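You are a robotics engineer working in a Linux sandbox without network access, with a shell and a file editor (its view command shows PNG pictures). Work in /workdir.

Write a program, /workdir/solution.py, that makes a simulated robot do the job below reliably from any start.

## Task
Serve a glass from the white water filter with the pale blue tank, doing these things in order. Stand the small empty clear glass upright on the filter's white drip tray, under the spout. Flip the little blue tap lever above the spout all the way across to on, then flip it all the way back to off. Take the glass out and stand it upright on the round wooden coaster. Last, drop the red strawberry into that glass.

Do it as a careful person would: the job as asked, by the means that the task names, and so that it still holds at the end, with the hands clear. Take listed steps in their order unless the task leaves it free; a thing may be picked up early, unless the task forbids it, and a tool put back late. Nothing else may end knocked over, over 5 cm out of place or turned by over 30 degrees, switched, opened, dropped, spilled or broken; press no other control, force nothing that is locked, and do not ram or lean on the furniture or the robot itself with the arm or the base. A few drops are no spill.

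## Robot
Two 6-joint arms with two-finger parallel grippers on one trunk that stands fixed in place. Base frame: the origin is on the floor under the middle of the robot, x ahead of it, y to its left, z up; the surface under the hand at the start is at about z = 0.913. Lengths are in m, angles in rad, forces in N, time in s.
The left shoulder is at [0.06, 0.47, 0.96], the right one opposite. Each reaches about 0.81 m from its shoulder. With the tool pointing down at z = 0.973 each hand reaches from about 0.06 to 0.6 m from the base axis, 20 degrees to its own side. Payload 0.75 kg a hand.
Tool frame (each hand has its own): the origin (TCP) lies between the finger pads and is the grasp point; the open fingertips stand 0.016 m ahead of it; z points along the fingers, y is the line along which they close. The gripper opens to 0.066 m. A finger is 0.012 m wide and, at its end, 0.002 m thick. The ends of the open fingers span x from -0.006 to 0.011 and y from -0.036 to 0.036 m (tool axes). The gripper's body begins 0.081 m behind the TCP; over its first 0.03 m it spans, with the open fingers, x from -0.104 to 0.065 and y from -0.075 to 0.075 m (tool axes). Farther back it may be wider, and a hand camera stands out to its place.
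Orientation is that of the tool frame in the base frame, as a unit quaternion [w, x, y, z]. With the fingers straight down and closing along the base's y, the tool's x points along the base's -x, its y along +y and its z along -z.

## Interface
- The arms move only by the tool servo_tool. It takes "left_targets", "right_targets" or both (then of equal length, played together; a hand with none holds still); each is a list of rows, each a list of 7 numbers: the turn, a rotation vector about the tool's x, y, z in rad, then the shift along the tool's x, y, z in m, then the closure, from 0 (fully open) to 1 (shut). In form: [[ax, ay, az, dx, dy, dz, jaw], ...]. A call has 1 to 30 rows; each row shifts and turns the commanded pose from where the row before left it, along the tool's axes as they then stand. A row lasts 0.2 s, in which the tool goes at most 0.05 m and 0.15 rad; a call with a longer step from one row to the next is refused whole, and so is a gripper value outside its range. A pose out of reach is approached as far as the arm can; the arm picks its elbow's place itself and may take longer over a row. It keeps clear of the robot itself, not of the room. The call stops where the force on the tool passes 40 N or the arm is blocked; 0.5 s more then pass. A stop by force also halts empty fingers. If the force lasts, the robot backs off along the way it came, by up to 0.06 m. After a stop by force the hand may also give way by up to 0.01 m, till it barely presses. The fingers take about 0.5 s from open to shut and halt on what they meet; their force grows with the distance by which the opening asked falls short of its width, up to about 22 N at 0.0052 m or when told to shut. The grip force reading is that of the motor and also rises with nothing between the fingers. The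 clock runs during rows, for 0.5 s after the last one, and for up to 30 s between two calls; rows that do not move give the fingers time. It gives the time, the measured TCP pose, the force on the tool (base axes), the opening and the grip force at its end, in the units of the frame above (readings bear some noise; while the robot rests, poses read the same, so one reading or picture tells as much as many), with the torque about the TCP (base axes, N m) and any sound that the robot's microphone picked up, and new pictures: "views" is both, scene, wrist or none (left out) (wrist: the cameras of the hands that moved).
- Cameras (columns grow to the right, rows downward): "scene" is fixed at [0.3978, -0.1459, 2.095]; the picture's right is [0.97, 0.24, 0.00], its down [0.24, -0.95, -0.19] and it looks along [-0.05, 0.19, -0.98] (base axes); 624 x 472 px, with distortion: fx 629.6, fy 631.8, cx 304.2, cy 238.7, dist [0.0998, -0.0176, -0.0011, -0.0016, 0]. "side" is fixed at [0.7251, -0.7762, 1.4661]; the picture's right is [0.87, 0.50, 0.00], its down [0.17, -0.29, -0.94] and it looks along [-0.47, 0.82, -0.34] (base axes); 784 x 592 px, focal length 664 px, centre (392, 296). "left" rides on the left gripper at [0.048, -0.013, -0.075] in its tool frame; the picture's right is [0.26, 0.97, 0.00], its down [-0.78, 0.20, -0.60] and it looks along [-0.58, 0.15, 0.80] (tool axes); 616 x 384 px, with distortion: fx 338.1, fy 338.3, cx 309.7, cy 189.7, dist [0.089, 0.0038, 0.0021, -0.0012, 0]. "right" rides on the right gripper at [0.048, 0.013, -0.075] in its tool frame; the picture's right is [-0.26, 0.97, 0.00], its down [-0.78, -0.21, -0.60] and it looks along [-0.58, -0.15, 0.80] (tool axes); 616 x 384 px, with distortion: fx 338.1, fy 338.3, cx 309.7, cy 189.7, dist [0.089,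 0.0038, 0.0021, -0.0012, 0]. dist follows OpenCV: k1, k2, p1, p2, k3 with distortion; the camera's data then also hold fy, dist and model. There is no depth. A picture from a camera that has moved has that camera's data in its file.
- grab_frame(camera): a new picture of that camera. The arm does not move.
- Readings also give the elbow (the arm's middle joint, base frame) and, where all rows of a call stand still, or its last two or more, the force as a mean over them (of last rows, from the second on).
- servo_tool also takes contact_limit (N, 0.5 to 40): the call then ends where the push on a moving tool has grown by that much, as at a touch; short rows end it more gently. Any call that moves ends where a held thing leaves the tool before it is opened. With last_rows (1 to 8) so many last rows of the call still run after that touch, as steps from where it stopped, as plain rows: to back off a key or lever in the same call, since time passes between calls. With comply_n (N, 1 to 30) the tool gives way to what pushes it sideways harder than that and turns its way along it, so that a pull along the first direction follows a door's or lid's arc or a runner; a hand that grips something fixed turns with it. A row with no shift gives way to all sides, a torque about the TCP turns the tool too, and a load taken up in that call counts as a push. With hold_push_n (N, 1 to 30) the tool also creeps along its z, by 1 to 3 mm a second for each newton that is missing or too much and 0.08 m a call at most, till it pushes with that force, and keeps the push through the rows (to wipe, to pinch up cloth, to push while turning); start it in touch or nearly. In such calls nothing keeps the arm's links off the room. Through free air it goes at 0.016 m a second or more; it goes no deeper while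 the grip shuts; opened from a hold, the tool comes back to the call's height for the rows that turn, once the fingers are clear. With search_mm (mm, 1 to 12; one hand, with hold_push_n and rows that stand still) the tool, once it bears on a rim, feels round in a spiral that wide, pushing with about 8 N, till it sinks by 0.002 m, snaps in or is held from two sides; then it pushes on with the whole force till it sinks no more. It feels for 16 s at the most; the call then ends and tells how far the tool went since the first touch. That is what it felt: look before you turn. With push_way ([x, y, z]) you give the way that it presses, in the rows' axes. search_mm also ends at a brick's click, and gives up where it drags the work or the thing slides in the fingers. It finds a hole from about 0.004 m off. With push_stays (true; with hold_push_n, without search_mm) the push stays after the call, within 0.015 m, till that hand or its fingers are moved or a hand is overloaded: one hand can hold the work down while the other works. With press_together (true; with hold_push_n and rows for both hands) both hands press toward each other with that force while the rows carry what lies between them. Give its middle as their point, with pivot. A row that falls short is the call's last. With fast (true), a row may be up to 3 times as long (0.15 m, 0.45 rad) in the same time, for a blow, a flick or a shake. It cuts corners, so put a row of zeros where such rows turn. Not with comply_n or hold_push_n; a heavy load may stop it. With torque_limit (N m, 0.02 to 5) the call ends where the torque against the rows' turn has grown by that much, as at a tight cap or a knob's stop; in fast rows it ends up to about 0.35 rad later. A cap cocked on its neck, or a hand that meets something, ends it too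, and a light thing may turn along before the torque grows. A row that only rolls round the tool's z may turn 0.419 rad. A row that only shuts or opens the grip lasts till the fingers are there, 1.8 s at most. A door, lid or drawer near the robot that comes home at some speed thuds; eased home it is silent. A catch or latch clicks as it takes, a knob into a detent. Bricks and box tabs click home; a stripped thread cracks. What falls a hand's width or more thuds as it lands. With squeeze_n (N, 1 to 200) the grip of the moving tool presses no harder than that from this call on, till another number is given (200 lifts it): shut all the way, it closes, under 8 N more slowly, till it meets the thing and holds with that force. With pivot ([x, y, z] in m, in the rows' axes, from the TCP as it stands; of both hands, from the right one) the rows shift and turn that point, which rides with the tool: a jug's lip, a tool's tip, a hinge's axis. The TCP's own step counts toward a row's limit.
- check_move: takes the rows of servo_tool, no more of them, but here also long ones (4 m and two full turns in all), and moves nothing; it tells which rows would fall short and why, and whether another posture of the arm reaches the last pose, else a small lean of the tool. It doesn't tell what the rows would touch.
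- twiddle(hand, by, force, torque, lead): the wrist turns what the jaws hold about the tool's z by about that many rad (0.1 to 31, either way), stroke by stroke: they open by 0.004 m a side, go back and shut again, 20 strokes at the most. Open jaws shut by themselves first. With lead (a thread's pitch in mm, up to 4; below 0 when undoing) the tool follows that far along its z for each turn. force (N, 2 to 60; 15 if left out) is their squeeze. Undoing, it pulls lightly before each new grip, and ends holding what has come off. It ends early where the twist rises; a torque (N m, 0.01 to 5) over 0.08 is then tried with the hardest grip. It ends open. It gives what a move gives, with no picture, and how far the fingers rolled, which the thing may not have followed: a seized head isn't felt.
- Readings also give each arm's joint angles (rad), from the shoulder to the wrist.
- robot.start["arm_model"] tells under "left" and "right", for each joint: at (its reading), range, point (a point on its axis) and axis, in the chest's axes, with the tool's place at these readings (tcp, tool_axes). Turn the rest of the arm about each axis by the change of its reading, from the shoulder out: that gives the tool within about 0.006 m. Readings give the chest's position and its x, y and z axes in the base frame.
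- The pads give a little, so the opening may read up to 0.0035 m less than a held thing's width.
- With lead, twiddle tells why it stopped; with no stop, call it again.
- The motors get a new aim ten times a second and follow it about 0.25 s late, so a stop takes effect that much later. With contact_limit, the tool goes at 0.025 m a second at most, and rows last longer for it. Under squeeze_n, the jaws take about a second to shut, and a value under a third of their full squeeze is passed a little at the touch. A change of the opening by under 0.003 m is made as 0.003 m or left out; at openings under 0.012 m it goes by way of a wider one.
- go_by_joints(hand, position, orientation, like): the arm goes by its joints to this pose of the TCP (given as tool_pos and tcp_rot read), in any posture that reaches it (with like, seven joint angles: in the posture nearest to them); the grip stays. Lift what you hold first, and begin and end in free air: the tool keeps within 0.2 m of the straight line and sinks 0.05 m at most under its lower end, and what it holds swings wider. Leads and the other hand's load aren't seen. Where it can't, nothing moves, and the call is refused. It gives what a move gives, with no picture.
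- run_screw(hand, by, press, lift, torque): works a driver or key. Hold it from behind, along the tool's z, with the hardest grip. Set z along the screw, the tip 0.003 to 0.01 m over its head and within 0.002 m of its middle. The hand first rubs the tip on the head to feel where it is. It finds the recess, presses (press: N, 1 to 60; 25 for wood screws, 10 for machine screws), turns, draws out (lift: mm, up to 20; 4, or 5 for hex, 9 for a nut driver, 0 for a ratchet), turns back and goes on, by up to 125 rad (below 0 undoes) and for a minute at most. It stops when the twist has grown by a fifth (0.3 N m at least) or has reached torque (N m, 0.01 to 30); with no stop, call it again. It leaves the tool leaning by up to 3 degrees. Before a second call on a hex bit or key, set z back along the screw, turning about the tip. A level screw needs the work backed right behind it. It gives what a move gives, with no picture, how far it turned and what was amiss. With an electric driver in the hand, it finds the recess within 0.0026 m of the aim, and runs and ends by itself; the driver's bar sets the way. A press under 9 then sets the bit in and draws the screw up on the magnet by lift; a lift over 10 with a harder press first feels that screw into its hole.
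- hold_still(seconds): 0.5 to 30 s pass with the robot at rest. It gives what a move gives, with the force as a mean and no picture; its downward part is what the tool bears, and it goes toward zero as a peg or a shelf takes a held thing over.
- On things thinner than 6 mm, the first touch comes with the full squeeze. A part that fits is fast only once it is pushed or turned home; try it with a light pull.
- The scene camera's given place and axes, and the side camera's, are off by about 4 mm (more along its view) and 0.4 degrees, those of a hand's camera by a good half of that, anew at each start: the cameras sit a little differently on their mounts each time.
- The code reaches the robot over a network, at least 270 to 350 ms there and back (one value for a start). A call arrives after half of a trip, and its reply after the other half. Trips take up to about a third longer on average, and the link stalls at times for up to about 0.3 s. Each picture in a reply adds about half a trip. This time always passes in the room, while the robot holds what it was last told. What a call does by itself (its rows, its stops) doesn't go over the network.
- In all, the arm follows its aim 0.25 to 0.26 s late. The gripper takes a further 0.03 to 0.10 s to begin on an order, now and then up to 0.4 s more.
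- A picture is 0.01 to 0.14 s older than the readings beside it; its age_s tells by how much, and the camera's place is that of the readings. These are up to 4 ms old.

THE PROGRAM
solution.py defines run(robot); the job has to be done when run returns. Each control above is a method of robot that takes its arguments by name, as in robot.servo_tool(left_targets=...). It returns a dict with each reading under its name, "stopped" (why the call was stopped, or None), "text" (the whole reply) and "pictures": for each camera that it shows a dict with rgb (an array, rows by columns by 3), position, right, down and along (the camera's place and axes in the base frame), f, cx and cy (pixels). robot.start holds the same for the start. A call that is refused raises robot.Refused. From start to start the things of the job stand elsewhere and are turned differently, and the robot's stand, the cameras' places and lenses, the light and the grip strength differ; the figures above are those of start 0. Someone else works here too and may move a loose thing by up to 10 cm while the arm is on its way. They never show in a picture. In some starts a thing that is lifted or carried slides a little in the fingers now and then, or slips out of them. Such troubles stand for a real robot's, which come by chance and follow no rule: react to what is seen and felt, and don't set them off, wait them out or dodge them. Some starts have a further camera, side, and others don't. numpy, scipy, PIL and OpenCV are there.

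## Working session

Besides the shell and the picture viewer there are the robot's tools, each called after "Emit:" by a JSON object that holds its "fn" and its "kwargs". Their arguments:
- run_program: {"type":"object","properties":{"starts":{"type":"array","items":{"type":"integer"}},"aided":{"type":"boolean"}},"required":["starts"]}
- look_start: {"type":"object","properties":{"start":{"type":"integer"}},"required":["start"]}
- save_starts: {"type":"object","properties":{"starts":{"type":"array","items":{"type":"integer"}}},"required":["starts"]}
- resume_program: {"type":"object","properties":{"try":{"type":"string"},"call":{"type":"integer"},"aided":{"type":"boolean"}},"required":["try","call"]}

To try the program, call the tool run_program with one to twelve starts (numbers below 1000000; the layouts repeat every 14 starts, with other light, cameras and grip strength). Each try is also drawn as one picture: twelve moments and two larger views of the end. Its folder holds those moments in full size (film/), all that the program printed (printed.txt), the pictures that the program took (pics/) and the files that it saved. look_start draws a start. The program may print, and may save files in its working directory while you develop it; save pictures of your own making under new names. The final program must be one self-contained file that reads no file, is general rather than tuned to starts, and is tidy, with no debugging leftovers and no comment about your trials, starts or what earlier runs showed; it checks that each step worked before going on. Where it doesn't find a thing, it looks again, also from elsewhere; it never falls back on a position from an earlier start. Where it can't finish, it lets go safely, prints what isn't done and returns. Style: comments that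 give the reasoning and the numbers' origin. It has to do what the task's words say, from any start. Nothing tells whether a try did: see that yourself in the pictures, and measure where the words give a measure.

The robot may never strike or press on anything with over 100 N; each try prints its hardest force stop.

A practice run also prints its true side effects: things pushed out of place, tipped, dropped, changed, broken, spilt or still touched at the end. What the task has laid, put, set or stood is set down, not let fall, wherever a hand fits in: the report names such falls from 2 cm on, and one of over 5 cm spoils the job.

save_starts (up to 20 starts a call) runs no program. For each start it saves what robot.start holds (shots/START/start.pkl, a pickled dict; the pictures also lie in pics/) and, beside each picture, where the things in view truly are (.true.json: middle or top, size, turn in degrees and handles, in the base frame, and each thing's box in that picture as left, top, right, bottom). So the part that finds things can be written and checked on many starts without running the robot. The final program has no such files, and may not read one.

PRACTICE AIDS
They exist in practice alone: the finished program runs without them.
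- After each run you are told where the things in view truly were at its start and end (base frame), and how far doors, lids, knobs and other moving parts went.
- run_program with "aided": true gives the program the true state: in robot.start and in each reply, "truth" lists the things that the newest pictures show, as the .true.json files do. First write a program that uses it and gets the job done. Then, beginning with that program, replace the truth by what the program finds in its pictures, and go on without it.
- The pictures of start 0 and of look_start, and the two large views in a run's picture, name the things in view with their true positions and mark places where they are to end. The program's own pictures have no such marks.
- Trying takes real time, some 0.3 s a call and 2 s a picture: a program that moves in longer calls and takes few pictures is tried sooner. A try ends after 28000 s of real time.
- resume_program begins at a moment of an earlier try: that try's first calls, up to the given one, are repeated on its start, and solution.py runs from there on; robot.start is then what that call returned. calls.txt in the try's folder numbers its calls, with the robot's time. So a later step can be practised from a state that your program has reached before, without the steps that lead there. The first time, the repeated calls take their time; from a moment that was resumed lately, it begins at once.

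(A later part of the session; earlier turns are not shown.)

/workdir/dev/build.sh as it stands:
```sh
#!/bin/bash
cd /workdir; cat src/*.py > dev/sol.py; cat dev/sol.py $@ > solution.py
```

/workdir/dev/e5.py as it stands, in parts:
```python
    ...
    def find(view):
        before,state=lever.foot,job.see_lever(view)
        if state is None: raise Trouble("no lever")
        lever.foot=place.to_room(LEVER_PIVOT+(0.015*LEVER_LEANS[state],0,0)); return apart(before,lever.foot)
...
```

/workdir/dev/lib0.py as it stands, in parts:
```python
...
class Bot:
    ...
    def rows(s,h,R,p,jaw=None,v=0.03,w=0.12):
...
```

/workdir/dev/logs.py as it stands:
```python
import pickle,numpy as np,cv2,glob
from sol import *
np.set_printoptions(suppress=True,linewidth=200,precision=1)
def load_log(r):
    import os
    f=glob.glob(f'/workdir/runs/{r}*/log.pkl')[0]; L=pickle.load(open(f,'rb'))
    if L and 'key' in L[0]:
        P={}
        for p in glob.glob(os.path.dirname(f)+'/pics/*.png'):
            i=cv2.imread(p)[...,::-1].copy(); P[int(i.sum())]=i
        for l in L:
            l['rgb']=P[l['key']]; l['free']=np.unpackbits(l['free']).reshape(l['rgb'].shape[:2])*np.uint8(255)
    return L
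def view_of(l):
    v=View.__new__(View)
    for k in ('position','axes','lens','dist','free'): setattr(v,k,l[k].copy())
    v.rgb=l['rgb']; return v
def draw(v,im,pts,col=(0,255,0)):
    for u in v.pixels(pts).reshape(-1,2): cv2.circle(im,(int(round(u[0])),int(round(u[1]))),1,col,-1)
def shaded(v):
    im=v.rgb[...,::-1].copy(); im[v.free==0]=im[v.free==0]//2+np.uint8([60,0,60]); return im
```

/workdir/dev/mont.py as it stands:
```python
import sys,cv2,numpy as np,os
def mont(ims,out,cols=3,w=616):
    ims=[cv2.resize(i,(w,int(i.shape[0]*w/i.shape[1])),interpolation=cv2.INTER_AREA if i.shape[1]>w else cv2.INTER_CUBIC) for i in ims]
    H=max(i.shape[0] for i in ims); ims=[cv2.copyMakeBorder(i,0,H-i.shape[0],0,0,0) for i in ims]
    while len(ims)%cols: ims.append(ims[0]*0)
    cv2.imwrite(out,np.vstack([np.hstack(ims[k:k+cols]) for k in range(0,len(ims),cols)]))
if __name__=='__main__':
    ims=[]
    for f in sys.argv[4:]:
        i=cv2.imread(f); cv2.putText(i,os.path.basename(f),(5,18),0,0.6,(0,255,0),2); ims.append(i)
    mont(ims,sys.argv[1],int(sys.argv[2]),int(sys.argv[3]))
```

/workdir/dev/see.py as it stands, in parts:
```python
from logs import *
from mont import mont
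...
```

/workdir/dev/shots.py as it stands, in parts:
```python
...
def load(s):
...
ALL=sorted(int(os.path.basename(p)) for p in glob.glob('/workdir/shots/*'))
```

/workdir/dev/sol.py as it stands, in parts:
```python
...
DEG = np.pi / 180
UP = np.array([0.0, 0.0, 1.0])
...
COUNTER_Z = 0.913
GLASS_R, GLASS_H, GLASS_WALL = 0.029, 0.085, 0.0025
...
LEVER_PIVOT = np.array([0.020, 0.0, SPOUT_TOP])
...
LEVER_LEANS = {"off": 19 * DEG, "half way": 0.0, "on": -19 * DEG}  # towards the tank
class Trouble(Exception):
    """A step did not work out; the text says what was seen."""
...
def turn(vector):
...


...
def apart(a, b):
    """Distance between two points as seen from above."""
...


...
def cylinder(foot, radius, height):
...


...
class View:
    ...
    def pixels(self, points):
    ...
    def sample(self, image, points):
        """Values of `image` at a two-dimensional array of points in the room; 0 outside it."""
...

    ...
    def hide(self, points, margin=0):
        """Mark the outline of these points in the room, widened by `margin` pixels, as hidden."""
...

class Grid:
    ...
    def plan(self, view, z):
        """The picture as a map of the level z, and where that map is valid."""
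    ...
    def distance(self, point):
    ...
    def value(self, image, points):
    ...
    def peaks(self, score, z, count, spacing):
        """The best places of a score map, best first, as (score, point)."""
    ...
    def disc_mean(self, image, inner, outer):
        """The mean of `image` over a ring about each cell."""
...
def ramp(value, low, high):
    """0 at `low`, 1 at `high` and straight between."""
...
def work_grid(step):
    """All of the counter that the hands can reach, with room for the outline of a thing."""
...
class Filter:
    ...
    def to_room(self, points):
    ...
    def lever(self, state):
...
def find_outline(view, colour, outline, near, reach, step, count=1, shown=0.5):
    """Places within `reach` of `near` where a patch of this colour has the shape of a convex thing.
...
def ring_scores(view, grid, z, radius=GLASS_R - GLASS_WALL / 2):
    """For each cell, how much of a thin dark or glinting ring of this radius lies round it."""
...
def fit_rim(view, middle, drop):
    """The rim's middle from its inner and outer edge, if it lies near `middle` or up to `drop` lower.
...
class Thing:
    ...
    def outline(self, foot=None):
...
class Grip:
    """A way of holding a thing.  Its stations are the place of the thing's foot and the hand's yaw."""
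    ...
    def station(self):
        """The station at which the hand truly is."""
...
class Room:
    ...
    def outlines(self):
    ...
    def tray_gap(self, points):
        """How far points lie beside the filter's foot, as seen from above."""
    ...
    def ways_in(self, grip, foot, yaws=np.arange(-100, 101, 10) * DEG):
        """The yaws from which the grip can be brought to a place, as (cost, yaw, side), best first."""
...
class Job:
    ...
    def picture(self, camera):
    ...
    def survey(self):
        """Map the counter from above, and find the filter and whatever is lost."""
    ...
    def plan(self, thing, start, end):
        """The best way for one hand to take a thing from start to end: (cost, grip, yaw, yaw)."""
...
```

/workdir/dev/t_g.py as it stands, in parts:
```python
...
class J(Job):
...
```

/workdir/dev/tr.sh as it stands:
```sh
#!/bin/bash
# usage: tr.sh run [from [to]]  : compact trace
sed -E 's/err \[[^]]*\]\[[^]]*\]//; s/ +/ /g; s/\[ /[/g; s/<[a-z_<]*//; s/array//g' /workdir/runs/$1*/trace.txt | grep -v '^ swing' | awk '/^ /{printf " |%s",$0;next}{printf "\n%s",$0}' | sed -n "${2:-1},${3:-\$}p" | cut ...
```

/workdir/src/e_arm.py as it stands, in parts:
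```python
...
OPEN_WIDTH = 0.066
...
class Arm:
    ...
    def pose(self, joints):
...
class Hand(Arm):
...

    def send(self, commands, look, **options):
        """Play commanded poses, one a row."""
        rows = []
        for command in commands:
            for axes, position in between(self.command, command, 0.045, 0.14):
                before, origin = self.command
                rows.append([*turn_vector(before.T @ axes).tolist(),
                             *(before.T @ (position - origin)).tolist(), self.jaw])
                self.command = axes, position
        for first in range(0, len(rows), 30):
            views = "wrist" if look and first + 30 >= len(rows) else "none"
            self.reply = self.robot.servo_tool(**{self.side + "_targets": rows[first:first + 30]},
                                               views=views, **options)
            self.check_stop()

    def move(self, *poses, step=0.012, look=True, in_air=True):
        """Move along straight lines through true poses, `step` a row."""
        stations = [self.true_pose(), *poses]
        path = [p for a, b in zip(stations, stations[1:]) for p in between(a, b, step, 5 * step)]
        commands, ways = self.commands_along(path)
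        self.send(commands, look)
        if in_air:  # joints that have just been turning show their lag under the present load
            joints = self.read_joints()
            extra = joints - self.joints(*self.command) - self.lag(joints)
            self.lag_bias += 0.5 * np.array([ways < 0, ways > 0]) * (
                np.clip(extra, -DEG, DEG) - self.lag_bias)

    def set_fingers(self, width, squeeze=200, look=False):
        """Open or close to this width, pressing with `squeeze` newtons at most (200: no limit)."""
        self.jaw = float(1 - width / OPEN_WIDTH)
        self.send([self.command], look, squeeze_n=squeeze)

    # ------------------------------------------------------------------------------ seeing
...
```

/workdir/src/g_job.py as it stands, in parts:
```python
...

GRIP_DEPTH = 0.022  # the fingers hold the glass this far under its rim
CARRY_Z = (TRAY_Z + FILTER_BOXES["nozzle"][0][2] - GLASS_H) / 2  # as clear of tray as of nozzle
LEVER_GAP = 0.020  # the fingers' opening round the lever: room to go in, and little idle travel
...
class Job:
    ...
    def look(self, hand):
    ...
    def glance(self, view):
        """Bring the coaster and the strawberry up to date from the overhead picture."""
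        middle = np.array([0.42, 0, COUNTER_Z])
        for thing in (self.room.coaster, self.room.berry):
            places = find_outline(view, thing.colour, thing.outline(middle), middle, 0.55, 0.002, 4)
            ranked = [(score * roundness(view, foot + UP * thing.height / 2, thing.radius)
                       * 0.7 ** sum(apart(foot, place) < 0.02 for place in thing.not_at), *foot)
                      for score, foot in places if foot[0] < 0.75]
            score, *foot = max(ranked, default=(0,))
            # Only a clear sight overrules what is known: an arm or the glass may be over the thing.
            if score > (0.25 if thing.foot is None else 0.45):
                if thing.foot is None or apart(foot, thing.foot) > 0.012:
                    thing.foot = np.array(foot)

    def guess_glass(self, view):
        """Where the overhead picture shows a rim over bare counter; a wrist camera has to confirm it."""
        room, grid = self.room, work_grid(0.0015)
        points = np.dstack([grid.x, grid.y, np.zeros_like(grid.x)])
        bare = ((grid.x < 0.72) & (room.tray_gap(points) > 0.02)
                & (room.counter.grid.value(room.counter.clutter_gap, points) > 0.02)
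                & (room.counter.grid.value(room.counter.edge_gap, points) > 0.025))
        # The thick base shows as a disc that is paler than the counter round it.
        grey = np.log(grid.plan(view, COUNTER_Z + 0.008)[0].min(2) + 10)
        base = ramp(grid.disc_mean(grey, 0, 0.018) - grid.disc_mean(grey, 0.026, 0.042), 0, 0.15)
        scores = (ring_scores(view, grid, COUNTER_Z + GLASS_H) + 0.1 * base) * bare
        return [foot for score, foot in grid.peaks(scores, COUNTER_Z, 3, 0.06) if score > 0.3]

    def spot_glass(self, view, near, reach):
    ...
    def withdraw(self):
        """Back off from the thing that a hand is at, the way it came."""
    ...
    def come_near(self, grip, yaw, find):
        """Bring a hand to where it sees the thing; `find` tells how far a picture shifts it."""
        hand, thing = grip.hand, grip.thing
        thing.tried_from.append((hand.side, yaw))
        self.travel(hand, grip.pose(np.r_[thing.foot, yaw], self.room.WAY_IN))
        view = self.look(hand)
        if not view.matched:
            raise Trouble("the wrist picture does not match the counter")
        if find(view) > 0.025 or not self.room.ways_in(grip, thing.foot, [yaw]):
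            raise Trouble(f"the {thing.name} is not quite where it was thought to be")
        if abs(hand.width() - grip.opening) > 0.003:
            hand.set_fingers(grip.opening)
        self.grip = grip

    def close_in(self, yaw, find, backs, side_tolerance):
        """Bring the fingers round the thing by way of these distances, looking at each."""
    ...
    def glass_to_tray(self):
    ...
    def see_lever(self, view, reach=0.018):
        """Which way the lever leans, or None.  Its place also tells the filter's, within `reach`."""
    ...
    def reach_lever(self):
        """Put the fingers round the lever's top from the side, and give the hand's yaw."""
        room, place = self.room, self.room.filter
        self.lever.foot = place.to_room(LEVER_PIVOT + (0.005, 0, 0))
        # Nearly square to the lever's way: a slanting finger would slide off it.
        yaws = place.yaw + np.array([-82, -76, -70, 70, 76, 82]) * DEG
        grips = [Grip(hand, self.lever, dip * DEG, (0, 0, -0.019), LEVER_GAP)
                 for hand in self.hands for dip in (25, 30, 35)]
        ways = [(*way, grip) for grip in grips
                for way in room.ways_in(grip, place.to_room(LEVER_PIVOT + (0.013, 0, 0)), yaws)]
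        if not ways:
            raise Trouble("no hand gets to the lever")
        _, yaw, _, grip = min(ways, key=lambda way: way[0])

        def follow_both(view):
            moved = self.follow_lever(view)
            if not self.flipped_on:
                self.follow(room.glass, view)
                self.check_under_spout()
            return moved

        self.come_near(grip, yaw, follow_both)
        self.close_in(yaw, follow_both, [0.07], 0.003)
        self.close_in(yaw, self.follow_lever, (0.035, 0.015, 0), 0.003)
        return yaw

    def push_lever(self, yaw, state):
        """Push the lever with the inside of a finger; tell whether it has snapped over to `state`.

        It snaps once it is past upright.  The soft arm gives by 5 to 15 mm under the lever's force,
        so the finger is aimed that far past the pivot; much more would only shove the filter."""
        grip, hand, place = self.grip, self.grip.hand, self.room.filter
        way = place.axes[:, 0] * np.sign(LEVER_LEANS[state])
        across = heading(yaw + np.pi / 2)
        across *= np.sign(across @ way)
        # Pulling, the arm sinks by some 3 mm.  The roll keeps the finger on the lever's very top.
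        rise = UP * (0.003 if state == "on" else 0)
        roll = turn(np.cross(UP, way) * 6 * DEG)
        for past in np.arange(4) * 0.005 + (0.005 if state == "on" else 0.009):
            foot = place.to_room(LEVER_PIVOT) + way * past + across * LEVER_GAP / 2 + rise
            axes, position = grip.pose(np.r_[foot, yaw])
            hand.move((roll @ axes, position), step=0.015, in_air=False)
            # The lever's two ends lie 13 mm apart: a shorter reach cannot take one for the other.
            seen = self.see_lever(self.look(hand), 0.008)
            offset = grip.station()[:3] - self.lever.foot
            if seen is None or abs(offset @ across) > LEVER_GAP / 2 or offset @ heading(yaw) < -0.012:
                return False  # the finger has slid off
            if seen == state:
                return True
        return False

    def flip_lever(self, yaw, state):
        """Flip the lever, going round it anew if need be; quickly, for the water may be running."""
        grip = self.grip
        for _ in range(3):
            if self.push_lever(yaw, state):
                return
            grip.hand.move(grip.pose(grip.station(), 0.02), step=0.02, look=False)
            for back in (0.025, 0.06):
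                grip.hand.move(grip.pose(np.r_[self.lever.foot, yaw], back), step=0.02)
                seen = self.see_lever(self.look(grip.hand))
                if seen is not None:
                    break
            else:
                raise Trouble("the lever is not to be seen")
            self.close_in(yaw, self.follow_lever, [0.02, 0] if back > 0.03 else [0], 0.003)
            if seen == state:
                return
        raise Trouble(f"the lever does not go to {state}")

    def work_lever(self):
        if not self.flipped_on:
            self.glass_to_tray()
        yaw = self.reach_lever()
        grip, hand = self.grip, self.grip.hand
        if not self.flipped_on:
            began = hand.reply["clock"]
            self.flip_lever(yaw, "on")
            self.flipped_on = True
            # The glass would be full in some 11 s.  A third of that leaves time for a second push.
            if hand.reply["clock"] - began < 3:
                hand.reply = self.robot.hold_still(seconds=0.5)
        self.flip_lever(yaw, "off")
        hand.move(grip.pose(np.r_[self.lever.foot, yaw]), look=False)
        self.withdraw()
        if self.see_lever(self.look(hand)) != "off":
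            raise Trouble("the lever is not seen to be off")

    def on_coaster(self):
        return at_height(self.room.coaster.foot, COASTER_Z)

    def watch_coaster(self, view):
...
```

```bash
cd /workdir && python3 - <<'EOF'
p='src/e_arm.py'; s=open(p).read()
s=s.replace('''    def send(self, commands, look, **options):
        """Play commanded poses, one a row."""
''','''    def send(self, commands, look, end_width=None, **options):
        """Play commanded poses, one a row; then take the fingers to `end_width`, if one is given."""
''')
s=s.replace('''                self.command = axes, position
        for first in''','''                self.command = axes, position
        if end_width is not None:
            self.jaw = float(1 - end_width / OPEN_WIDTH)
            rows.append([0.0] * 6 + [self.jaw])
        for first in''')
s=s.replace('''    def move(self, *poses, step=0.012, look=True, in_air=True):''','''    def move(self, *poses, step=0.012, look=True, in_air=True, end_width=None):''')
s=s.replace('''        self.send(commands, look)
''','''        self.send(commands, look, end_width)
''')
s=s.replace('''        self.jaw = float(1 - width / OPEN_WIDTH)
        self.send([self.command], look, squeeze_n=squeeze)
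''','''        self.send([], look, width, squeeze_n=squeeze)
''')
open(p,'w').write(s)
p='src/g_job.py'; s=open(p).read()
old=s[s.index("    def push_lever("):s.index("    def on_coaster(")]
new='''    def flip_lever(self, yaw, state):
        """Pinch the lever, roll it over to `state`, let go and see that it has snapped home.

        A plain push takes nearly the force that slides the whole filter, and the finger can ride
        over the lever's top.  A pinch holds on, and turns the lever by a pair of forces."""
        grip, hand, place = self.grip, self.grip.hand, self.room.filter
        way = place.axes[:, 0] * np.sign(LEVER_LEANS[state])
        for roll in np.array([17, 21, 21]) * DEG:  # the lever itself leans by 19 degrees
            axes, position = grip.pose(np.r_[place.to_room(LEVER_PIVOT) + way * 0.006, yaw])
            hand.jaw = 1.0
            hand.move((turn(np.cross(UP, way) * roll) @ axes, position), step=0.02, in_air=False,
                      end_width=LEVER_GAP)
            # The lever's two ends lie 13 mm apart: a shorter reach cannot take one for the other.
            seen = self.see_lever(self.look(hand), 0.008)
            if seen is None or np.linalg.norm(grip.station()[:3] - self.lever.foot) > 0.008:
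                seen = self.regain_lever(yaw)
            if seen == state:
                return
        raise Trouble(f"the lever does not go to {state}")

    def regain_lever(self, yaw):
        """Back off till the lever shows, go round it again and tell which way it leans.

        This takes as few moves as it can, for the water may be running."""
        grip = self.grip
        for back in (0.025, 0.06):
            grip.hand.move(grip.pose(grip.station(), 0.02), grip.pose(np.r_[self.lever.foot, yaw], back),
                           step=0.02)
            seen = self.see_lever(self.look(grip.hand))
            if seen is not None:
                self.close_in(yaw, self.follow_lever, [0.02, 0] if back > 0.03 else [0], 0.003)
                return seen
        raise Trouble("the lever is not to be seen")

    def work_lever(self):
        if not self.flipped_on:
            self.glass_to_tray()
        yaw = self.reach_lever()
        grip, hand = self.grip, self.grip.hand
        if not self.flipped_on:
            self.flip_lever(yaw, "on")
            self.flipped_on = True
        # The glass would be full in some 11 s.  Checking and flipping back take a third of that.
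        self.flip_lever(yaw, "off")
        hand.move(grip.pose(np.r_[self.lever.foot, yaw]), look=False)
        self.withdraw()
        if self.see_lever(self.look(hand)) != "off":
            raise Trouble("the lever is not seen to be off")

'''
s=s.replace(old,new)
s=s.replace("Grip(hand, self.lever, dip * DEG, (0, 0, -0.019), LEVER_GAP)","Grip(hand, self.lever, dip * DEG, (0, 0, -0.017), LEVER_GAP)")
s=s.replace('''        view = self.look(hand)
        if not view.matched:
            raise Trouble("the wrist picture does not match the counter")
        if find(view) > 0.025 or not self.room.ways_in(grip, thing.foot, [yaw]):
''','''        view = self.look(hand)
        shift = find(view)
        if not view.matched:
            raise Trouble("the wrist picture does not match the counter")
        if shift > 0.025 or not self.room.ways_in(grip, thing.foot, [yaw]):
''')
open(p,'w').write(s)
EOF
dev/build.sh dev/trace.py; cat dev/t_sv.py dev/shots.py; cat dev/t_g.py | head -40
```

```text
from logs import *
from shots import *
import sys
class R:
    class Refused(Exception): pass
    def __init__(s,d): s.start=d
    def grab_frame(s,camera): return {'pictures':s.start['pictures']}
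S=[]
for s in ([int(a) for a in sys.argv[1:]] or ALL):
    d,T=load(s); j=Job(R(d)); j.survey(); r=j.room; v=j.picture('scene'); mid=np.array([.42,0,COUNTER_Z]); row=[]
    for t in (r.coaster,r.berry):
        pl=find_outline(v,t.colour,t.outline(mid),mid,.55,.002,4)
        q=[(sc*roundness(v,f+UP*t.height/2,t.radius),apart(f,T[t.name]['centre'])<.025) for sc,f in pl if f[0]<.75]
        row+=[max([a for a,b in q if b],default=0),max([a for a,b in q if not b],default=0)]
    S.append(row)
    gl=[k for k in T if 'glass' in k][0]
    e=[None if t.foot is None else round(apart(t.foot,T[n]['centre'])*1e3) for t,n in ((r.glass,gl),(r.coaster,'coaster'),(r.berry,'strawberry'))]
    if any(x is None or x>20 for x in e) or not all(h.calibrated for h in j.hands) or row[0]<row[1]+.15 or row[2]<row[3]+.15: print(s,e,np.array(row)*100,[h.calibrated for h in j.hands])
print(np.percentile(S,[0,10,50,90,100],axis=0)*100)
import pickle,json,glob,os
def load(s):
    d=pickle.load(open(f'/workdir/shots/{s}/start.pkl','rb')); T={t['name']:t for t in json.load(open(f'/workdir/shots/{s}/pics/000_scene.true.json'))['things']}
    return d,T
ALL=sorted(int(os.path.basename(p)) for p in glob.glob('/workdir/shots/*'))
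from logs import *
import sys
class J(Job):
    def __init__(s,l):
        s.room=r=Room(); r.filter=Filter(*l['filter'][0][:2],l['filter'][1]); r.glass.foot=l['glass']; r.coaster.foot=l['coaster']; r.berry.foot=l['berry']
if __name__=='__main__':
  for r in sys.argv[1:]:
    o=[]
    for k,l in enumerate(load_log(r)):
        if l['tag'].startswith('close_in') and ('lever' in l['tag'] or r.startswith('013')) or l['tag'].startswith('work_lever'):
            j=J(l); p=j.spot_glass(view_of(l),j.under_spout(),.015); o.append(f'{j._q:.2f}'+('' if p is None else f'({apart(p,l["glass"])*1e3:.0f})'))
    print(r,*o)
```

Emit:
{"fn": "save_starts", "kwargs": {"starts": [60,61,62,63,64,65,66,67,68,69,70,71,72,73,74,75,76,77,78,79]}}

```text
shots/60: start.pkl, pics/000_scene.true.json, pics/000_right.true.json, pics/000_left.true.json, pics/000_side.true.json
shots/61: start.pkl, pics/000_scene.true.json, pics/000_right.true.json, pics/000_left.true.json, pics/000_side.true.json
shots/62: start.pkl, pics/000_scene.true.json, pics/000_right.true.json, pics/000_left.true.json, pics/000_side.true.json
shots/63: start.pkl, pics/000_scene.true.json, pics/000_right.true.json, pics/000_left.true.json, pics/000_side.true.json
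shots/64: start.pkl, pics/000_scene.true.json, pics/000_right.true.json, pics/000_left.true.json, pics/000_side.true.json
shots/65: start.pkl, pics/000_scene.true.json, pics/000_right.true.json, pics/000_left.true.json, pics/000_side.true.json
shots/66: start.pkl, pics/000_scene.true.json, pics/000_right.true.json, pics/000_left.true.json, pics/000_side.true.json
shots/67: start.pkl, pics/000_scene.true.json, pics/000_right.true.json, pics/000_left.true.json, pics/000_side.true.json
shots/68: start.pkl, pics/000_scene.true.json, pics/000_right.true.json, pics/000_left.true.json, pics/000_side.true.json
shots/69: start.pkl, pics/000_scene.true.json, pics/000_right.true.json, pics/000_left.true.json, pics/000_side.true.json
shots/70: start.pkl, pics/000_scene.true.json, pics/000_right.true.json, pics/000_left.true.json, pics/000_side.true.json
shots/71: start.pkl, pics/000_scene.true.json, pics/000_right.true.json, pics/000_left.true.json, pics/000_side.true.json
shots/72: start.pkl, pics/000_scene.true.json, pics/000_right.true.json, pics/000_left.true.json, pics/000_side.true.json
shots/73: start.pkl, pics/000_scene.true.json, pics/000_right.true.json, pics/000_left.true.json, pics/000_side.true.json
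shots/74: start.pkl, pics/000_scene.true.json, pics/000_right.true.json, pics/000_left.true.json, pics/000_side.true.json
shots/75: start.pkl, pics/000_scene.true.json, pics/000_right.true.json, pics/000_left.true.json, pics/000_side.true.json
shots/76: start.pkl, pics/000_scene.true.json, pics/000_right.true.json, pics/000_left.true.json, pics/000_side.true.json
shots/77: start.pkl, pics/000_scene.true.json, pics/000_right.true.json, pics/000_left.true.json, pics/000_side.true.json
shots/78: start.pkl, pics/000_scene.true.json, pics/000_right.true.json, pics/000_left.true.json, pics/000_side.true.json
shots/79: start.pkl, pics/000_scene.true.json, pics/000_right.true.json, pics/000_left.true.json, pics/000_side.true.json
```

Emit:
{"fn": "save_starts", "kwargs": {"starts": [80,81,82,83,84,85,86,87,88,89,90,91,92,93,94,95,96,97,98,99]}}

```text
shots/80: start.pkl, pics/000_scene.true.json, pics/000_right.true.json, pics/000_left.true.json, pics/000_side.true.json
shots/81: start.pkl, pics/000_scene.true.json, pics/000_right.true.json, pics/000_left.true.json, pics/000_side.true.json
shots/82: start.pkl, pics/000_scene.true.json, pics/000_right.true.json, pics/000_left.true.json, pics/000_side.true.json
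shots/83: start.pkl, pics/000_scene.true.json, pics/000_right.true.json, pics/000_left.true.json, pics/000_side.true.json
shots/84: start.pkl, pics/000_scene.true.json, pics/000_right.true.json, pics/000_left.true.json, pics/000_side.true.json
shots/85: start.pkl, pics/000_scene.true.json, pics/000_right.true.json, pics/000_left.true.json, pics/000_side.true.json
shots/86: start.pkl, pics/000_scene.true.json, pics/000_right.true.json, pics/000_left.true.json, pics/000_side.true.json
shots/87: start.pkl, pics/000_scene.true.json, pics/000_right.true.json, pics/000_left.true.json, pics/000_side.true.json
shots/88: start.pkl, pics/000_scene.true.json, pics/000_right.true.json, pics/000_left.true.json, pics/000_side.true.json
shots/89: start.pkl, pics/000_scene.true.json, pics/000_right.true.json, pics/000_left.true.json, pics/000_side.true.json
shots/90: start.pkl, pics/000_scene.true.json, pics/000_right.true.json, pics/000_left.true.json, pics/000_side.true.json
shots/91: start.pkl, pics/000_scene.true.json, pics/000_right.true.json, pics/000_left.true.json, pics/000_side.true.json
shots/92: start.pkl, pics/000_scene.true.json, pics/000_right.true.json, pics/000_left.true.json, pics/000_side.true.json
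shots/93: start.pkl, pics/000_scene.true.json, pics/000_right.true.json, pics/000_left.true.json, pics/000_side.true.json
shots/94: start.pkl, pics/000_scene.true.json, pics/000_right.true.json, pics/000_left.true.json, pics/000_side.true.json
shots/95: start.pkl, pics/000_scene.true.json, pics/000_right.true.json, pics/000_left.true.json, pics/000_side.true.json
shots/96: start.pkl, pics/000_scene.true.json, pics/000_right.true.json, pics/000_left.true.json, pics/000_side.true.json
shots/97: start.pkl, pics/000_scene.true.json, pics/000_right.true.json, pics/000_left.true.json, pics/000_side.true.json
shots/98: start.pkl, pics/000_scene.true.json, pics/000_right.true.json, pics/000_left.true.json, pics/000_side.true.json
shots/99: start.pkl, pics/000_scene.true.json, pics/000_right.true.json, pics/000_left.true.json, pics/000_side.true.json
```

Emit:
{"fn": "save_starts", "kwargs": {"starts": [100,101,102,103,104,105,106,107,108,109,110,111,112,113,114,115,116,117,118,119]}}

```text
shots/100: start.pkl, pics/000_scene.true.json, pics/000_right.true.json, pics/000_left.true.json, pics/000_side.true.json
shots/101: start.pkl, pics/000_scene.true.json, pics/000_right.true.json, pics/000_left.true.json, pics/000_side.true.json
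shots/102: start.pkl, pics/000_scene.true.json, pics/000_right.true.json, pics/000_left.true.json, pics/000_side.true.json
shots/103: start.pkl, pics/000_scene.true.json, pics/000_right.true.json, pics/000_left.true.json, pics/000_side.true.json
shots/104: start.pkl, pics/000_scene.true.json, pics/000_right.true.json, pics/000_left.true.json, pics/000_side.true.json
shots/105: start.pkl, pics/000_scene.true.json, pics/000_right.true.json, pics/000_left.true.json, pics/000_side.true.json
shots/106: start.pkl, pics/000_scene.true.json, pics/000_right.true.json, pics/000_left.true.json, pics/000_side.true.json
shots/107: start.pkl, pics/000_scene.true.json, pics/000_right.true.json, pics/000_left.true.json, pics/000_side.true.json
shots/108: start.pkl, pics/000_scene.true.json, pics/000_right.true.json, pics/000_left.true.json, pics/000_side.true.json
shots/109: start.pkl, pics/000_scene.true.json, pics/000_right.true.json, pics/000_left.true.json, pics/000_side.true.json
shots/110: start.pkl, pics/000_scene.true.json, pics/000_right.true.json, pics/000_left.true.json, pics/000_side.true.json
shots/111: start.pkl, pics/000_scene.true.json, pics/000_right.true.json, pics/000_left.true.json, pics/000_side.true.json
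shots/112: start.pkl, pics/000_scene.true.json, pics/000_right.true.json, pics/000_left.true.json, pics/000_side.true.json
shots/113: start.pkl, pics/000_scene.true.json, pics/000_right.true.json, pics/000_left.true.json, pics/000_side.true.json
shots/114: start.pkl, pics/000_scene.true.json, pics/000_right.true.json, pics/000_left.true.json, pics/000_side.true.json
shots/115: start.pkl, pics/000_scene.true.json, pics/000_right.true.json, pics/000_left.true.json, pics/000_side.true.json
shots/116: start.pkl, pics/000_scene.true.json, pics/000_right.true.json, pics/000_left.true.json, pics/000_side.true.json
shots/117: start.pkl, pics/000_scene.true.json, pics/000_right.true.json, pics/000_left.true.json, pics/000_side.true.json
shots/118: start.pkl, pics/000_scene.true.json, pics/000_right.true.json, pics/000_left.true.json, pics/000_side.true.json
shots/119: start.pkl, pics/000_scene.true.json, pics/000_right.true.json, pics/000_left.true.json, pics/000_side.true.json
```

```bash
cd /workdir/dev && cat > t_gg.py <<'EOF'
# candidates for the glass in the overhead picture: features
from logs import *
from shots import *
import sys
class R:
    class Refused(Exception): pass
    def __init__(s,d): s.start=d
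    def grab_frame(s,camera): return {'pictures':s.start['pictures']}
rows=[]
for s in ALL[int(sys.argv[1])::2]:
    d,T=load(s); j=Job(R(d)); room=j.room; room.glass.not_at=[np.zeros(3)]; j.survey(); view=j.picture('scene')
    for o in room.outlines(): view.hide(o,2)
    e=[round(apart(t.foot,T[t.name]['centre'])*1e3) if t.foot is not None else 999 for t in (room.coaster,room.berry)]+[round(apart(room.filter.origin,T['water filter stand'].get('top',T['water filter stand'].get('centre')))*1e3)]
    if max(e)>15 or not all(h.calibrated for h in j.hands): print(s,e,[h.calibrated for h in j.hands])
    grid=work_grid(.0015); points=np.dstack([grid.x,grid.y,np.zeros_like(grid.x)])
    bare=((grid.x<0.72)&(room.tray_gap(points)>0.02)&(room.counter.grid.value(room.counter.clutter_gap,points)>0.02)&(room.counter.grid.value(room.counter.edge_gap,points)>0.025))
    grey=np.log(grid.plan(view,COUNTER_Z+0.008)[0].min(2)+10); base=grid.disc_mean(grey,0,.018)-grid.disc_mean(grey,.026,.042)
    rs=ring_scores(view,grid,COUNTER_Z+GLASS_H)
    for sc,f in grid.peaks((rs+.1*ramp(base,0,.15))*bare,COUNTER_Z,5,.06):
        rows.append((s,apart(f,T['juice glass']['centre'])<.02,f[0],f[1],grid.value(rs,f),grid.value(base,f),fit_rim(view,f+UP*GLASS_H,0)[0],room.counter.grid.value(room.counter.clutter_gap,f)))
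pickle.dump(rows,open(f'gg{sys.argv[1]}.pkl','wb'))
EOF
(python3 t_gg.py 0 & python3 t_gg.py 1; wait); python3 - <<'EOF'
import pickle,numpy as np
np.set_printoptions(suppress=True,precision=2,linewidth=200)
A=np.array(pickle.load(open('/workdir/dev/gg0.pkl','rb'))+pickle.load(open('/workdir/dev/gg1.pkl','rb')),float)
t=A[:,1]>0; print(t.sum()); print(np.percentile(A[t,2:],[0,5,50,100],axis=0)); print(np.percentile(A[~t,2:],[0,50,95,100],axis=0))
sc=A[:,4]+.1*np.clip(A[:,5]/.15,0,1)
for s in np.unique(A[:,0]):
    m=A[:,0]==s
    if not (m&t).any(): print(s,'missing'); continue
    if sc[m&t].max()-sc[m&~t].max()<.06: print(A[m&t][0],A[m&~t][sc[m&~t].argmax()])
EOF
```

```text
27 [17, 13, 14] [True, True]
43 [16, 17, 13] [True, True]
45 [20, 18, 18] [True, True]
71 [17, 18, 16] [True, True]
99 [17, 15, 18] [True, True]
28 [17, 15, 16] [True, True]
72 [16, 14, 17] [True, True]
104 [21, 22, 21] [True, True]
119
[[ 0.33 -0.16  0.2   0.04  0.44  0.1 ]
 [ 0.35 -0.15  0.27  0.06  0.5   0.1 ]
 [ 0.49 -0.09  0.41  0.12  0.57  0.19]
 [ 0.61  0.16  0.64  0.27  0.71  0.32]]
[[ 0.2  -0.66  0.12 -0.48  0.27  0.02]
 [ 0.64 -0.1   0.22  0.13  0.56  0.08]
 [ 0.71  0.43  0.32  0.4   0.72  0.4 ]
 [ 0.72  0.63  0.46  0.78  0.86  0.53]]
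[7.   1.   0.58 0.14 0.27 0.14 0.5  0.13] [ 7.    0.    0.62 -0.57  0.22  0.14  0.51  0.04]
[ 8.    1.    0.46 -0.01  0.33  0.06  0.6   0.26] [ 8.    0.    0.63 -0.61  0.31  0.04  0.57  0.11]
[21.    1.    0.58  0.14  0.35  0.14  0.54  0.13] [21.    0.    0.68 -0.52  0.38  0.04  0.68  0.17]
[35.    1.    0.58  0.15  0.29  0.18  0.6   0.13] [35.    0.    0.66 -0.4   0.33  0.64  0.62  0.06]
[47.    1.    0.49 -0.07  0.42  0.08  0.6   0.15] [47.    0.    0.66  0.31  0.34  0.13  0.69  0.13]
[56.    1.    0.46  0.01  0.33  0.04  0.52  0.23] [56.    0.    0.67  0.31  0.25  0.16  0.64  0.13]
[83.    1.    0.33 -0.14  0.28  0.19  0.56  0.32] [83.    0.    0.64  0.17  0.23  0.27  0.67  0.15]
[85.    1.    0.53  0.11  0.35  0.18  0.58  0.18] [85.    0.    0.67 -0.47  0.36  0.23  0.56  0.12]
[91.    1.    0.59  0.15  0.2   0.16  0.56  0.13] [91.    0.    0.63  0.51  0.18  0.16  0.6   0.08]
104.0 missing
[105.     1.     0.58   0.15   0.21   0.27   0.5    0.13] [105.     0.     0.63  -0.56   0.26   0.15   0.55   0.04]
[106.     1.     0.45  -0.01   0.29   0.1    0.58   0.26] [106.     0.     0.68   0.27   0.24   0.19   0.49   0.12]
[117.     1.     0.5   -0.06   0.26   0.24   0.69   0.14] [117.     0.     0.25   0.03   0.21   0.19   0.41   0.4 ]
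```

```bash
cd /workdir && python3 - <<'EOF'
p='src/g_job.py'; s=open(p).read()
s=s.replace('''        scores = (ring_scores(view, grid, COUNTER_Z + GLASS_H) + 0.1 * base) * bare
        return [foot for score, foot in grid.peaks(scores, COUNTER_Z, 3, 0.06) if score > 0.3]
''','''        # Among the appliances at the back and the sides, much else is round and clear.
        remote = ramp(grid.distance(WORK_MIDDLE), 0.2, 0.45)
        scores = (ring_scores(view, grid, COUNTER_Z + GLASS_H) + 0.1 * base - 0.15 * remote) * bare
        for place in room.glass.not_at:
            scores[grid.distance(place) < 0.02] *= 0.7
        return [foot for score, foot in grid.peaks(scores, COUNTER_Z, 3, 0.06) if score > 0.15]
''')
s=s.replace('''        middle = np.array([0.42, 0, COUNTER_Z])
        for thing in (self.room.coaster, self.room.berry):
            places = find_outline(view, thing.colour, thing.outline(middle), middle, 0.55, 0.002, 4)
''','''        for thing in (self.room.coaster, self.room.berry):
            places = find_outline(view, thing.colour, thing.outline(WORK_MIDDLE), WORK_MIDDLE, 0.55, 0.002, 4)
''')
s=s.replace('''GRIP_DEPTH = 0.022''','''WORK_MIDDLE = np.array([0.42, 0, COUNTER_Z])  # of the part of the counter that the hands reach
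GRIP_DEPTH = 0.022''')
open(p,'w').write(s)
EOF
dev/build.sh dev/trace.py; cd dev; python3 - <<'EOF'
from t_g import *
for k,l in enumerate(load_log('016_start105')):
    j=J(l); p=j.spot_glass(view_of(l),l['glass'],.16); print(k,round(j._q,2),end='; ')
EOF
cd ..; W=200 dev/tr.sh 016_start104 75 125 | grep -v -E 'hold|^CARRY' | cut -c1-150; cd dev; python3 see.py 016_start104 31 51 66 71 72 73
```

```text
0 0.83; 1 0.86; 2 0.85; 3 0.86; 4 0.8; 5 0.83; #66 go_with_load r t200 p [320 -282 1045] miss [0.5 -1.6 1.1] 0.4 F13 w27.4/4  | glass None [0.34, 0.47] q 0.68
TROUBLE the glass is not where it was
#67 go_with_load r t202 p [320 -282 1046] miss [-0.4 0. 1.1] 0.4 F7 w27.4/4 
#68 go_with_load r t205 p [321 -243 1026] miss [-0.8 -1.4 2.3] 0.6 F12 w27.4/4 
#69 go_with_load r t207 p [325 -200 1003] miss [1.7 0.6 1.4] 0.6 F12 w27.4/4 
#70 go_with_load r t209 p [325 -170 986] miss [0.7 1. 0.8] 0.1 F12 w27.4/4 
#71 go_with_load r t211 p [325 -140 969] miss [0.2 -0.3 -0. ] 0.3 F14 w27.4/4 
#72 go_with_load r t214 p [324 -138 939] miss [-0.7 1.9 0.4] 0.2 F7 w27.4/4 
#73 go_with_load r t216 p [326 -140 931] miss [1.1 0. 0.6] 0.2 F9 w27.4/4 
#74 go_with_load r t217 p [326 -139 929] miss [0.9 1. 3. ] 0.8 F10 w27.2/3 
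#75 set_down r t223 p [275 -138 1026] miss [-4. 1.7 -1.1] 1.2 F8 w65.6/0  | strawberry [-2. 0.3] [0.8, 0.84]
SURVEY [490.4 118.8 0. ] 0.4 [('coaster', ([339.3, -279. , 913. ])), ('strawberry', ([329.1, -138.5, 913. ]))]
#76 locate l t235 p [520 290 1110] F5 w66.0/0  | glass None [0.44, 0.5, 0.26, 0.24] q 0.75
#77 locate l t241 p [498 243 1102] F6 w66.0/0  | glass [-34.2 75.5] [0.6, 0.57, 0.38, 0.38] q 0.93
PICK glass left 35 20 [621.8 317. 913. ]
#78 come_near l t252 p [538 290 1068] F12 w66.0/0  | glass None [0.4, 0.47, 0.2, 0.23] q 0.74
TROUBLE the glass is not where it was
SURVEY [490.3 118.8 0. ] 0.3 [('coaster', ([339.3, -279. , 913. ])), ('strawberry', ([329.1, -138.5, 913. ]))]
#79 locate l t267 p [521 304 1110] F7 w66.0/0  | glass None [0.42, 0.51, 0.22, 0.25] q 0.77
#80 locate r t279 p [207 -282 1107] F12 w65.6/0  | glass [-7.2 6.9] [0.38, 0.56, 0.69, 0.69] q 1.08
PICK glass right 30 -20 [342.8 -279.6 919. ]
#81 come_near r t283 p [248 -250 1077] F13 w65.6/0  | glass [0.6 0.1] [0.36, 0.55, 0.67, 0.61] q 1.05
#82 close_in r t286 p [277 -256 1050] miss [0.4 -0.9 0.7] 0.5 F8 w65.6/0  | glass [0.3 -0.4] [0.49, 0.33, 0.53, 0.69] q 1.1
#83 close_in r t288 p [295 -261 1030] miss [0.3 1.1 -0.4] 0.6 F7 w65.6/0  | glass [-43.4 10.2] [0.44, 0.44, 0.49, 0.71] q 1.14
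TROUBLE the glass has moved
PICK glass right 35 90 [300.2 -269.8 919. ]
#84 come_near r t301 p [286 -341 1078] miss [63.8 -107. -30. ] 110.6 F4 w65.6/0  | glass [43.3 -10.5] [0.33, 0.34, 0.82, 0.52] q 1.26
TROUBLE the glass is not quite where it was thought to be
PICK strawberry right 50 -30 [329.1 -138.5 913. ]
#85 come_near r t312 p [299 -119 1049] F14 w65.6/0  | strawberry [-0.5 0.3] [0.81, 0.86]
#86 close_in r t316 p [296 -120 1010] miss [2. -1.5 -1.7] 0.8 F19 w51.6/0  | strawberry [0.3 -0.4] [0.81, 0.85]
#87 close_in r t318 p [310 -128 980] miss [2.5 -2.1 -0.1] 0.6 F8 w51.6/0  | strawberry [-0.4 0.3] [0.8, 0.86]
#88 close_in r t320 p [318 -132 955] miss [1.2 0.1 0.9] 0.3 F9 w51.6/0  | strawberry [0.3 -0.5] [0.81, 0.89]
#89 close_in r t322 p [326 -136 935] miss [0.2 0.8 0.8] 0.3 F8 w51.6/0  | strawberry [0.3 0.3] [0.81, 0.88]
#90 pick r t325 p [326 -137 933] F6 w27.8/3 
#91 go_with_load r t326 p [326 -136 966] miss [-0.3 0.9 -1.8] 0.6 F11 w27.8/3 
#92 go_with_load r t329 p [328 -163 1004] miss [-0.8 -0.2 -2.2] 0.7 F17 w27.8/3 
#93 go_with_load r t331 p [329 -189 1042] miss [-2.5 -1.2 -2.4] 0.4 F7 w27.8/3 
#94 go_with_load r t334 p [333 -218 1070] miss [-1.5 -0.4 -0.9] 0.3 F18 w27.8/3 
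#95 go_with_load r t336 p [337 -248 1064] miss [0.1 -0.4 -0.8] 0.3 F17 w27.8/3 
#96 go_with_load r t338 p [340 -277 1060] miss [0.1 1.2 2. ] 0.1 F16 w27.8/3 
#97 go_with_load r t340 p [325 -270 1046] miss [0.8 -1. 0.7] 0.5 F6 w27.8/3  | glass None [0.34, 0.3] q 0.57
TROUBLE the glass is not where it was
#98 go_with_load r t342 p [324 -270 1048] miss [-0.8 0.6 1.5] 0.3 F15 w27.8/3 
#99 go_with_load r t345 p [326 -238 1025] miss [0.7 -0.7 3.7] 0.5 F14 w27.8/3 
#100 go_with_load r t347 p [327 -206 998] miss [0.5 -0.5 2. ] 0.3 F14 w27.8/3 
#101 go_with_load r t350 p [327 -173 971] miss [0.9 0.1 0.2] 0.3 F14 w27.8/4 
#102 go_with_load r t352 p [327 -173 940] miss [0.9 -0.1 -0.9] 0.5 F6 w27.8/3 
```

View /workdir/pics/a.png

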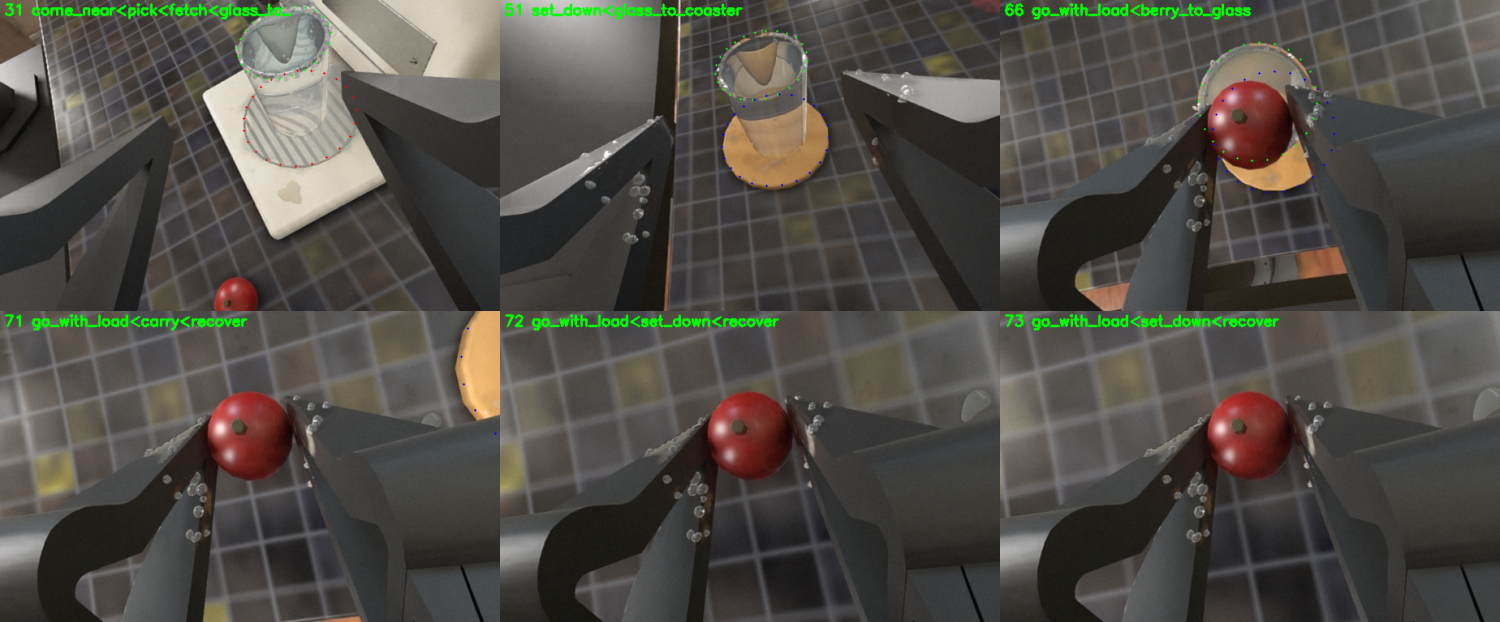

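```bash
cd /workdir; cd dev && cat > gl_set.py <<'EOF'
# labelled wrist views: true foot of the glass in the map's frame
from logs import *
import sys,os
def T(l,n):
    for t in l['truth'] or []:
        if t['name']==n: return t
def build(run):
    L=load_log(run); out=[]
    if not L or 'truth' not in L[0]: return out
    # map offset per place of the glass: from logged estimates while it stood still
    groups={}
    for k,l in enumerate(L):
        t=T(l,'juice glass')
        if t is None: continue
        c=np.array(t['centre']); held=l['holding'] and l['width']>.045
        if held: continue
        groups.setdefault(tuple(np.round(c,3)),[]).append(k)
    offs=[(L[k+1]['glass']-np.array(c))[:2] for c,ks in groups.items() for k in ks if k+1<len(L) and L[k+1]['glass'] is not None and 'close_in<pick' in L[k]['tag'] and L[k]['width']>.06]
    if not offs: return out
    off=np.median(offs,axis=0)
    for c,ks in groups.items():
        c=np.array(c); own=[(L[k+1]['glass']-c)[:2] for k in ks if k+1<len(L) and L[k+1]['glass'] is not None]
        own=[o for o in own if np.linalg.norm(o-off)<.008]
        o=np.median(own,axis=0) if len(own)>=2 else off
        for k in ks[:22]:
            l=L[k]; foot=np.r_[c[:2]+o,c[2]-GLASS_H/2]; v=view_of(l)
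            uv=v.pixels(cylinder(foot+UP*GLASS_H,GLASS_R,0)); ins=((uv>0)&(uv<(616,384))).all(1).mean()
            if ins>.6 and np.linalg.norm(v.position-foot)<.42:
                l=dict(l); l['truth']=None; l['foot']=foot; l['run']=run; l['k']=k; l['rgb']=cv2.imencode('.png',l['rgb'])[1]; l['free']=np.packbits(l['free']>0); out.append(l)
    return out
def load_set():
    import glob
    for f in sorted(glob.glob('/workdir/dev/gl/*.pkl')):
        for l in pickle.load(open(f,'rb')):
            l['rgb']=cv2.imdecode(l['rgb'],1); l['free']=np.unpackbits(l['free']).reshape(l['rgb'].shape[:2])*np.uint8(255); yield l
if __name__=='__main__':
    os.makedirs('gl',exist_ok=True)
    for r in sys.argv[1:]:
        r=os.path.basename(r); o=build(r); pickle.dump(o,open(f'gl/{r}.pkl','wb')); print(r,len(o),end='; ')
EOF
python3 gl_set.py ../runs/012* ../runs/015* ../runs/016*; python3 - <<'EOF'
from gl_set import *
from mont import mont
import random
S=[l for l in load_set() if any(t in l['tag'] for t in('pick','set_down','berry_to'))]; random.seed(1); ims=[]
for l in random.sample(S,15):
    v=view_of(l); im=v.rgb[...,::-1].copy(); f=l['foot']
    draw(v,im,cylinder(f,GLASS_R,GLASS_H)[::2]); u=v.pixels(cylinder(f,GLASS_R,GLASS_H)); c=(u.min(0)+u.max(0))/2; h=int(np.ptp(u,axis=0).max()*.6)
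    im=cv2.getRectSubPix(im,(2*h,2*h),tuple(map(float,c))); ims.append(cv2.resize(im,(330,330),interpolation=cv2.INTER_CUBIC))
mont(ims,'/workdir/pics/a.png',5,330)
EOF
```

```text
012_start1 32; 012_start2 32; 012_start3 31; 012_start4 42; 012_start5 40; 012_start6 42; 015_start10 32; 015_start11 44; 015_start12 51; 015_start13 31; 015_start4 31; 015_start7 14; 015_start8 33; 015_start9 33; 016_start10 30; 016_start100 33; 016_start101 30; 016_start102 31; 016_start103 42; 016_start104 34; 016_start105 0; 016_start7 31; 
```

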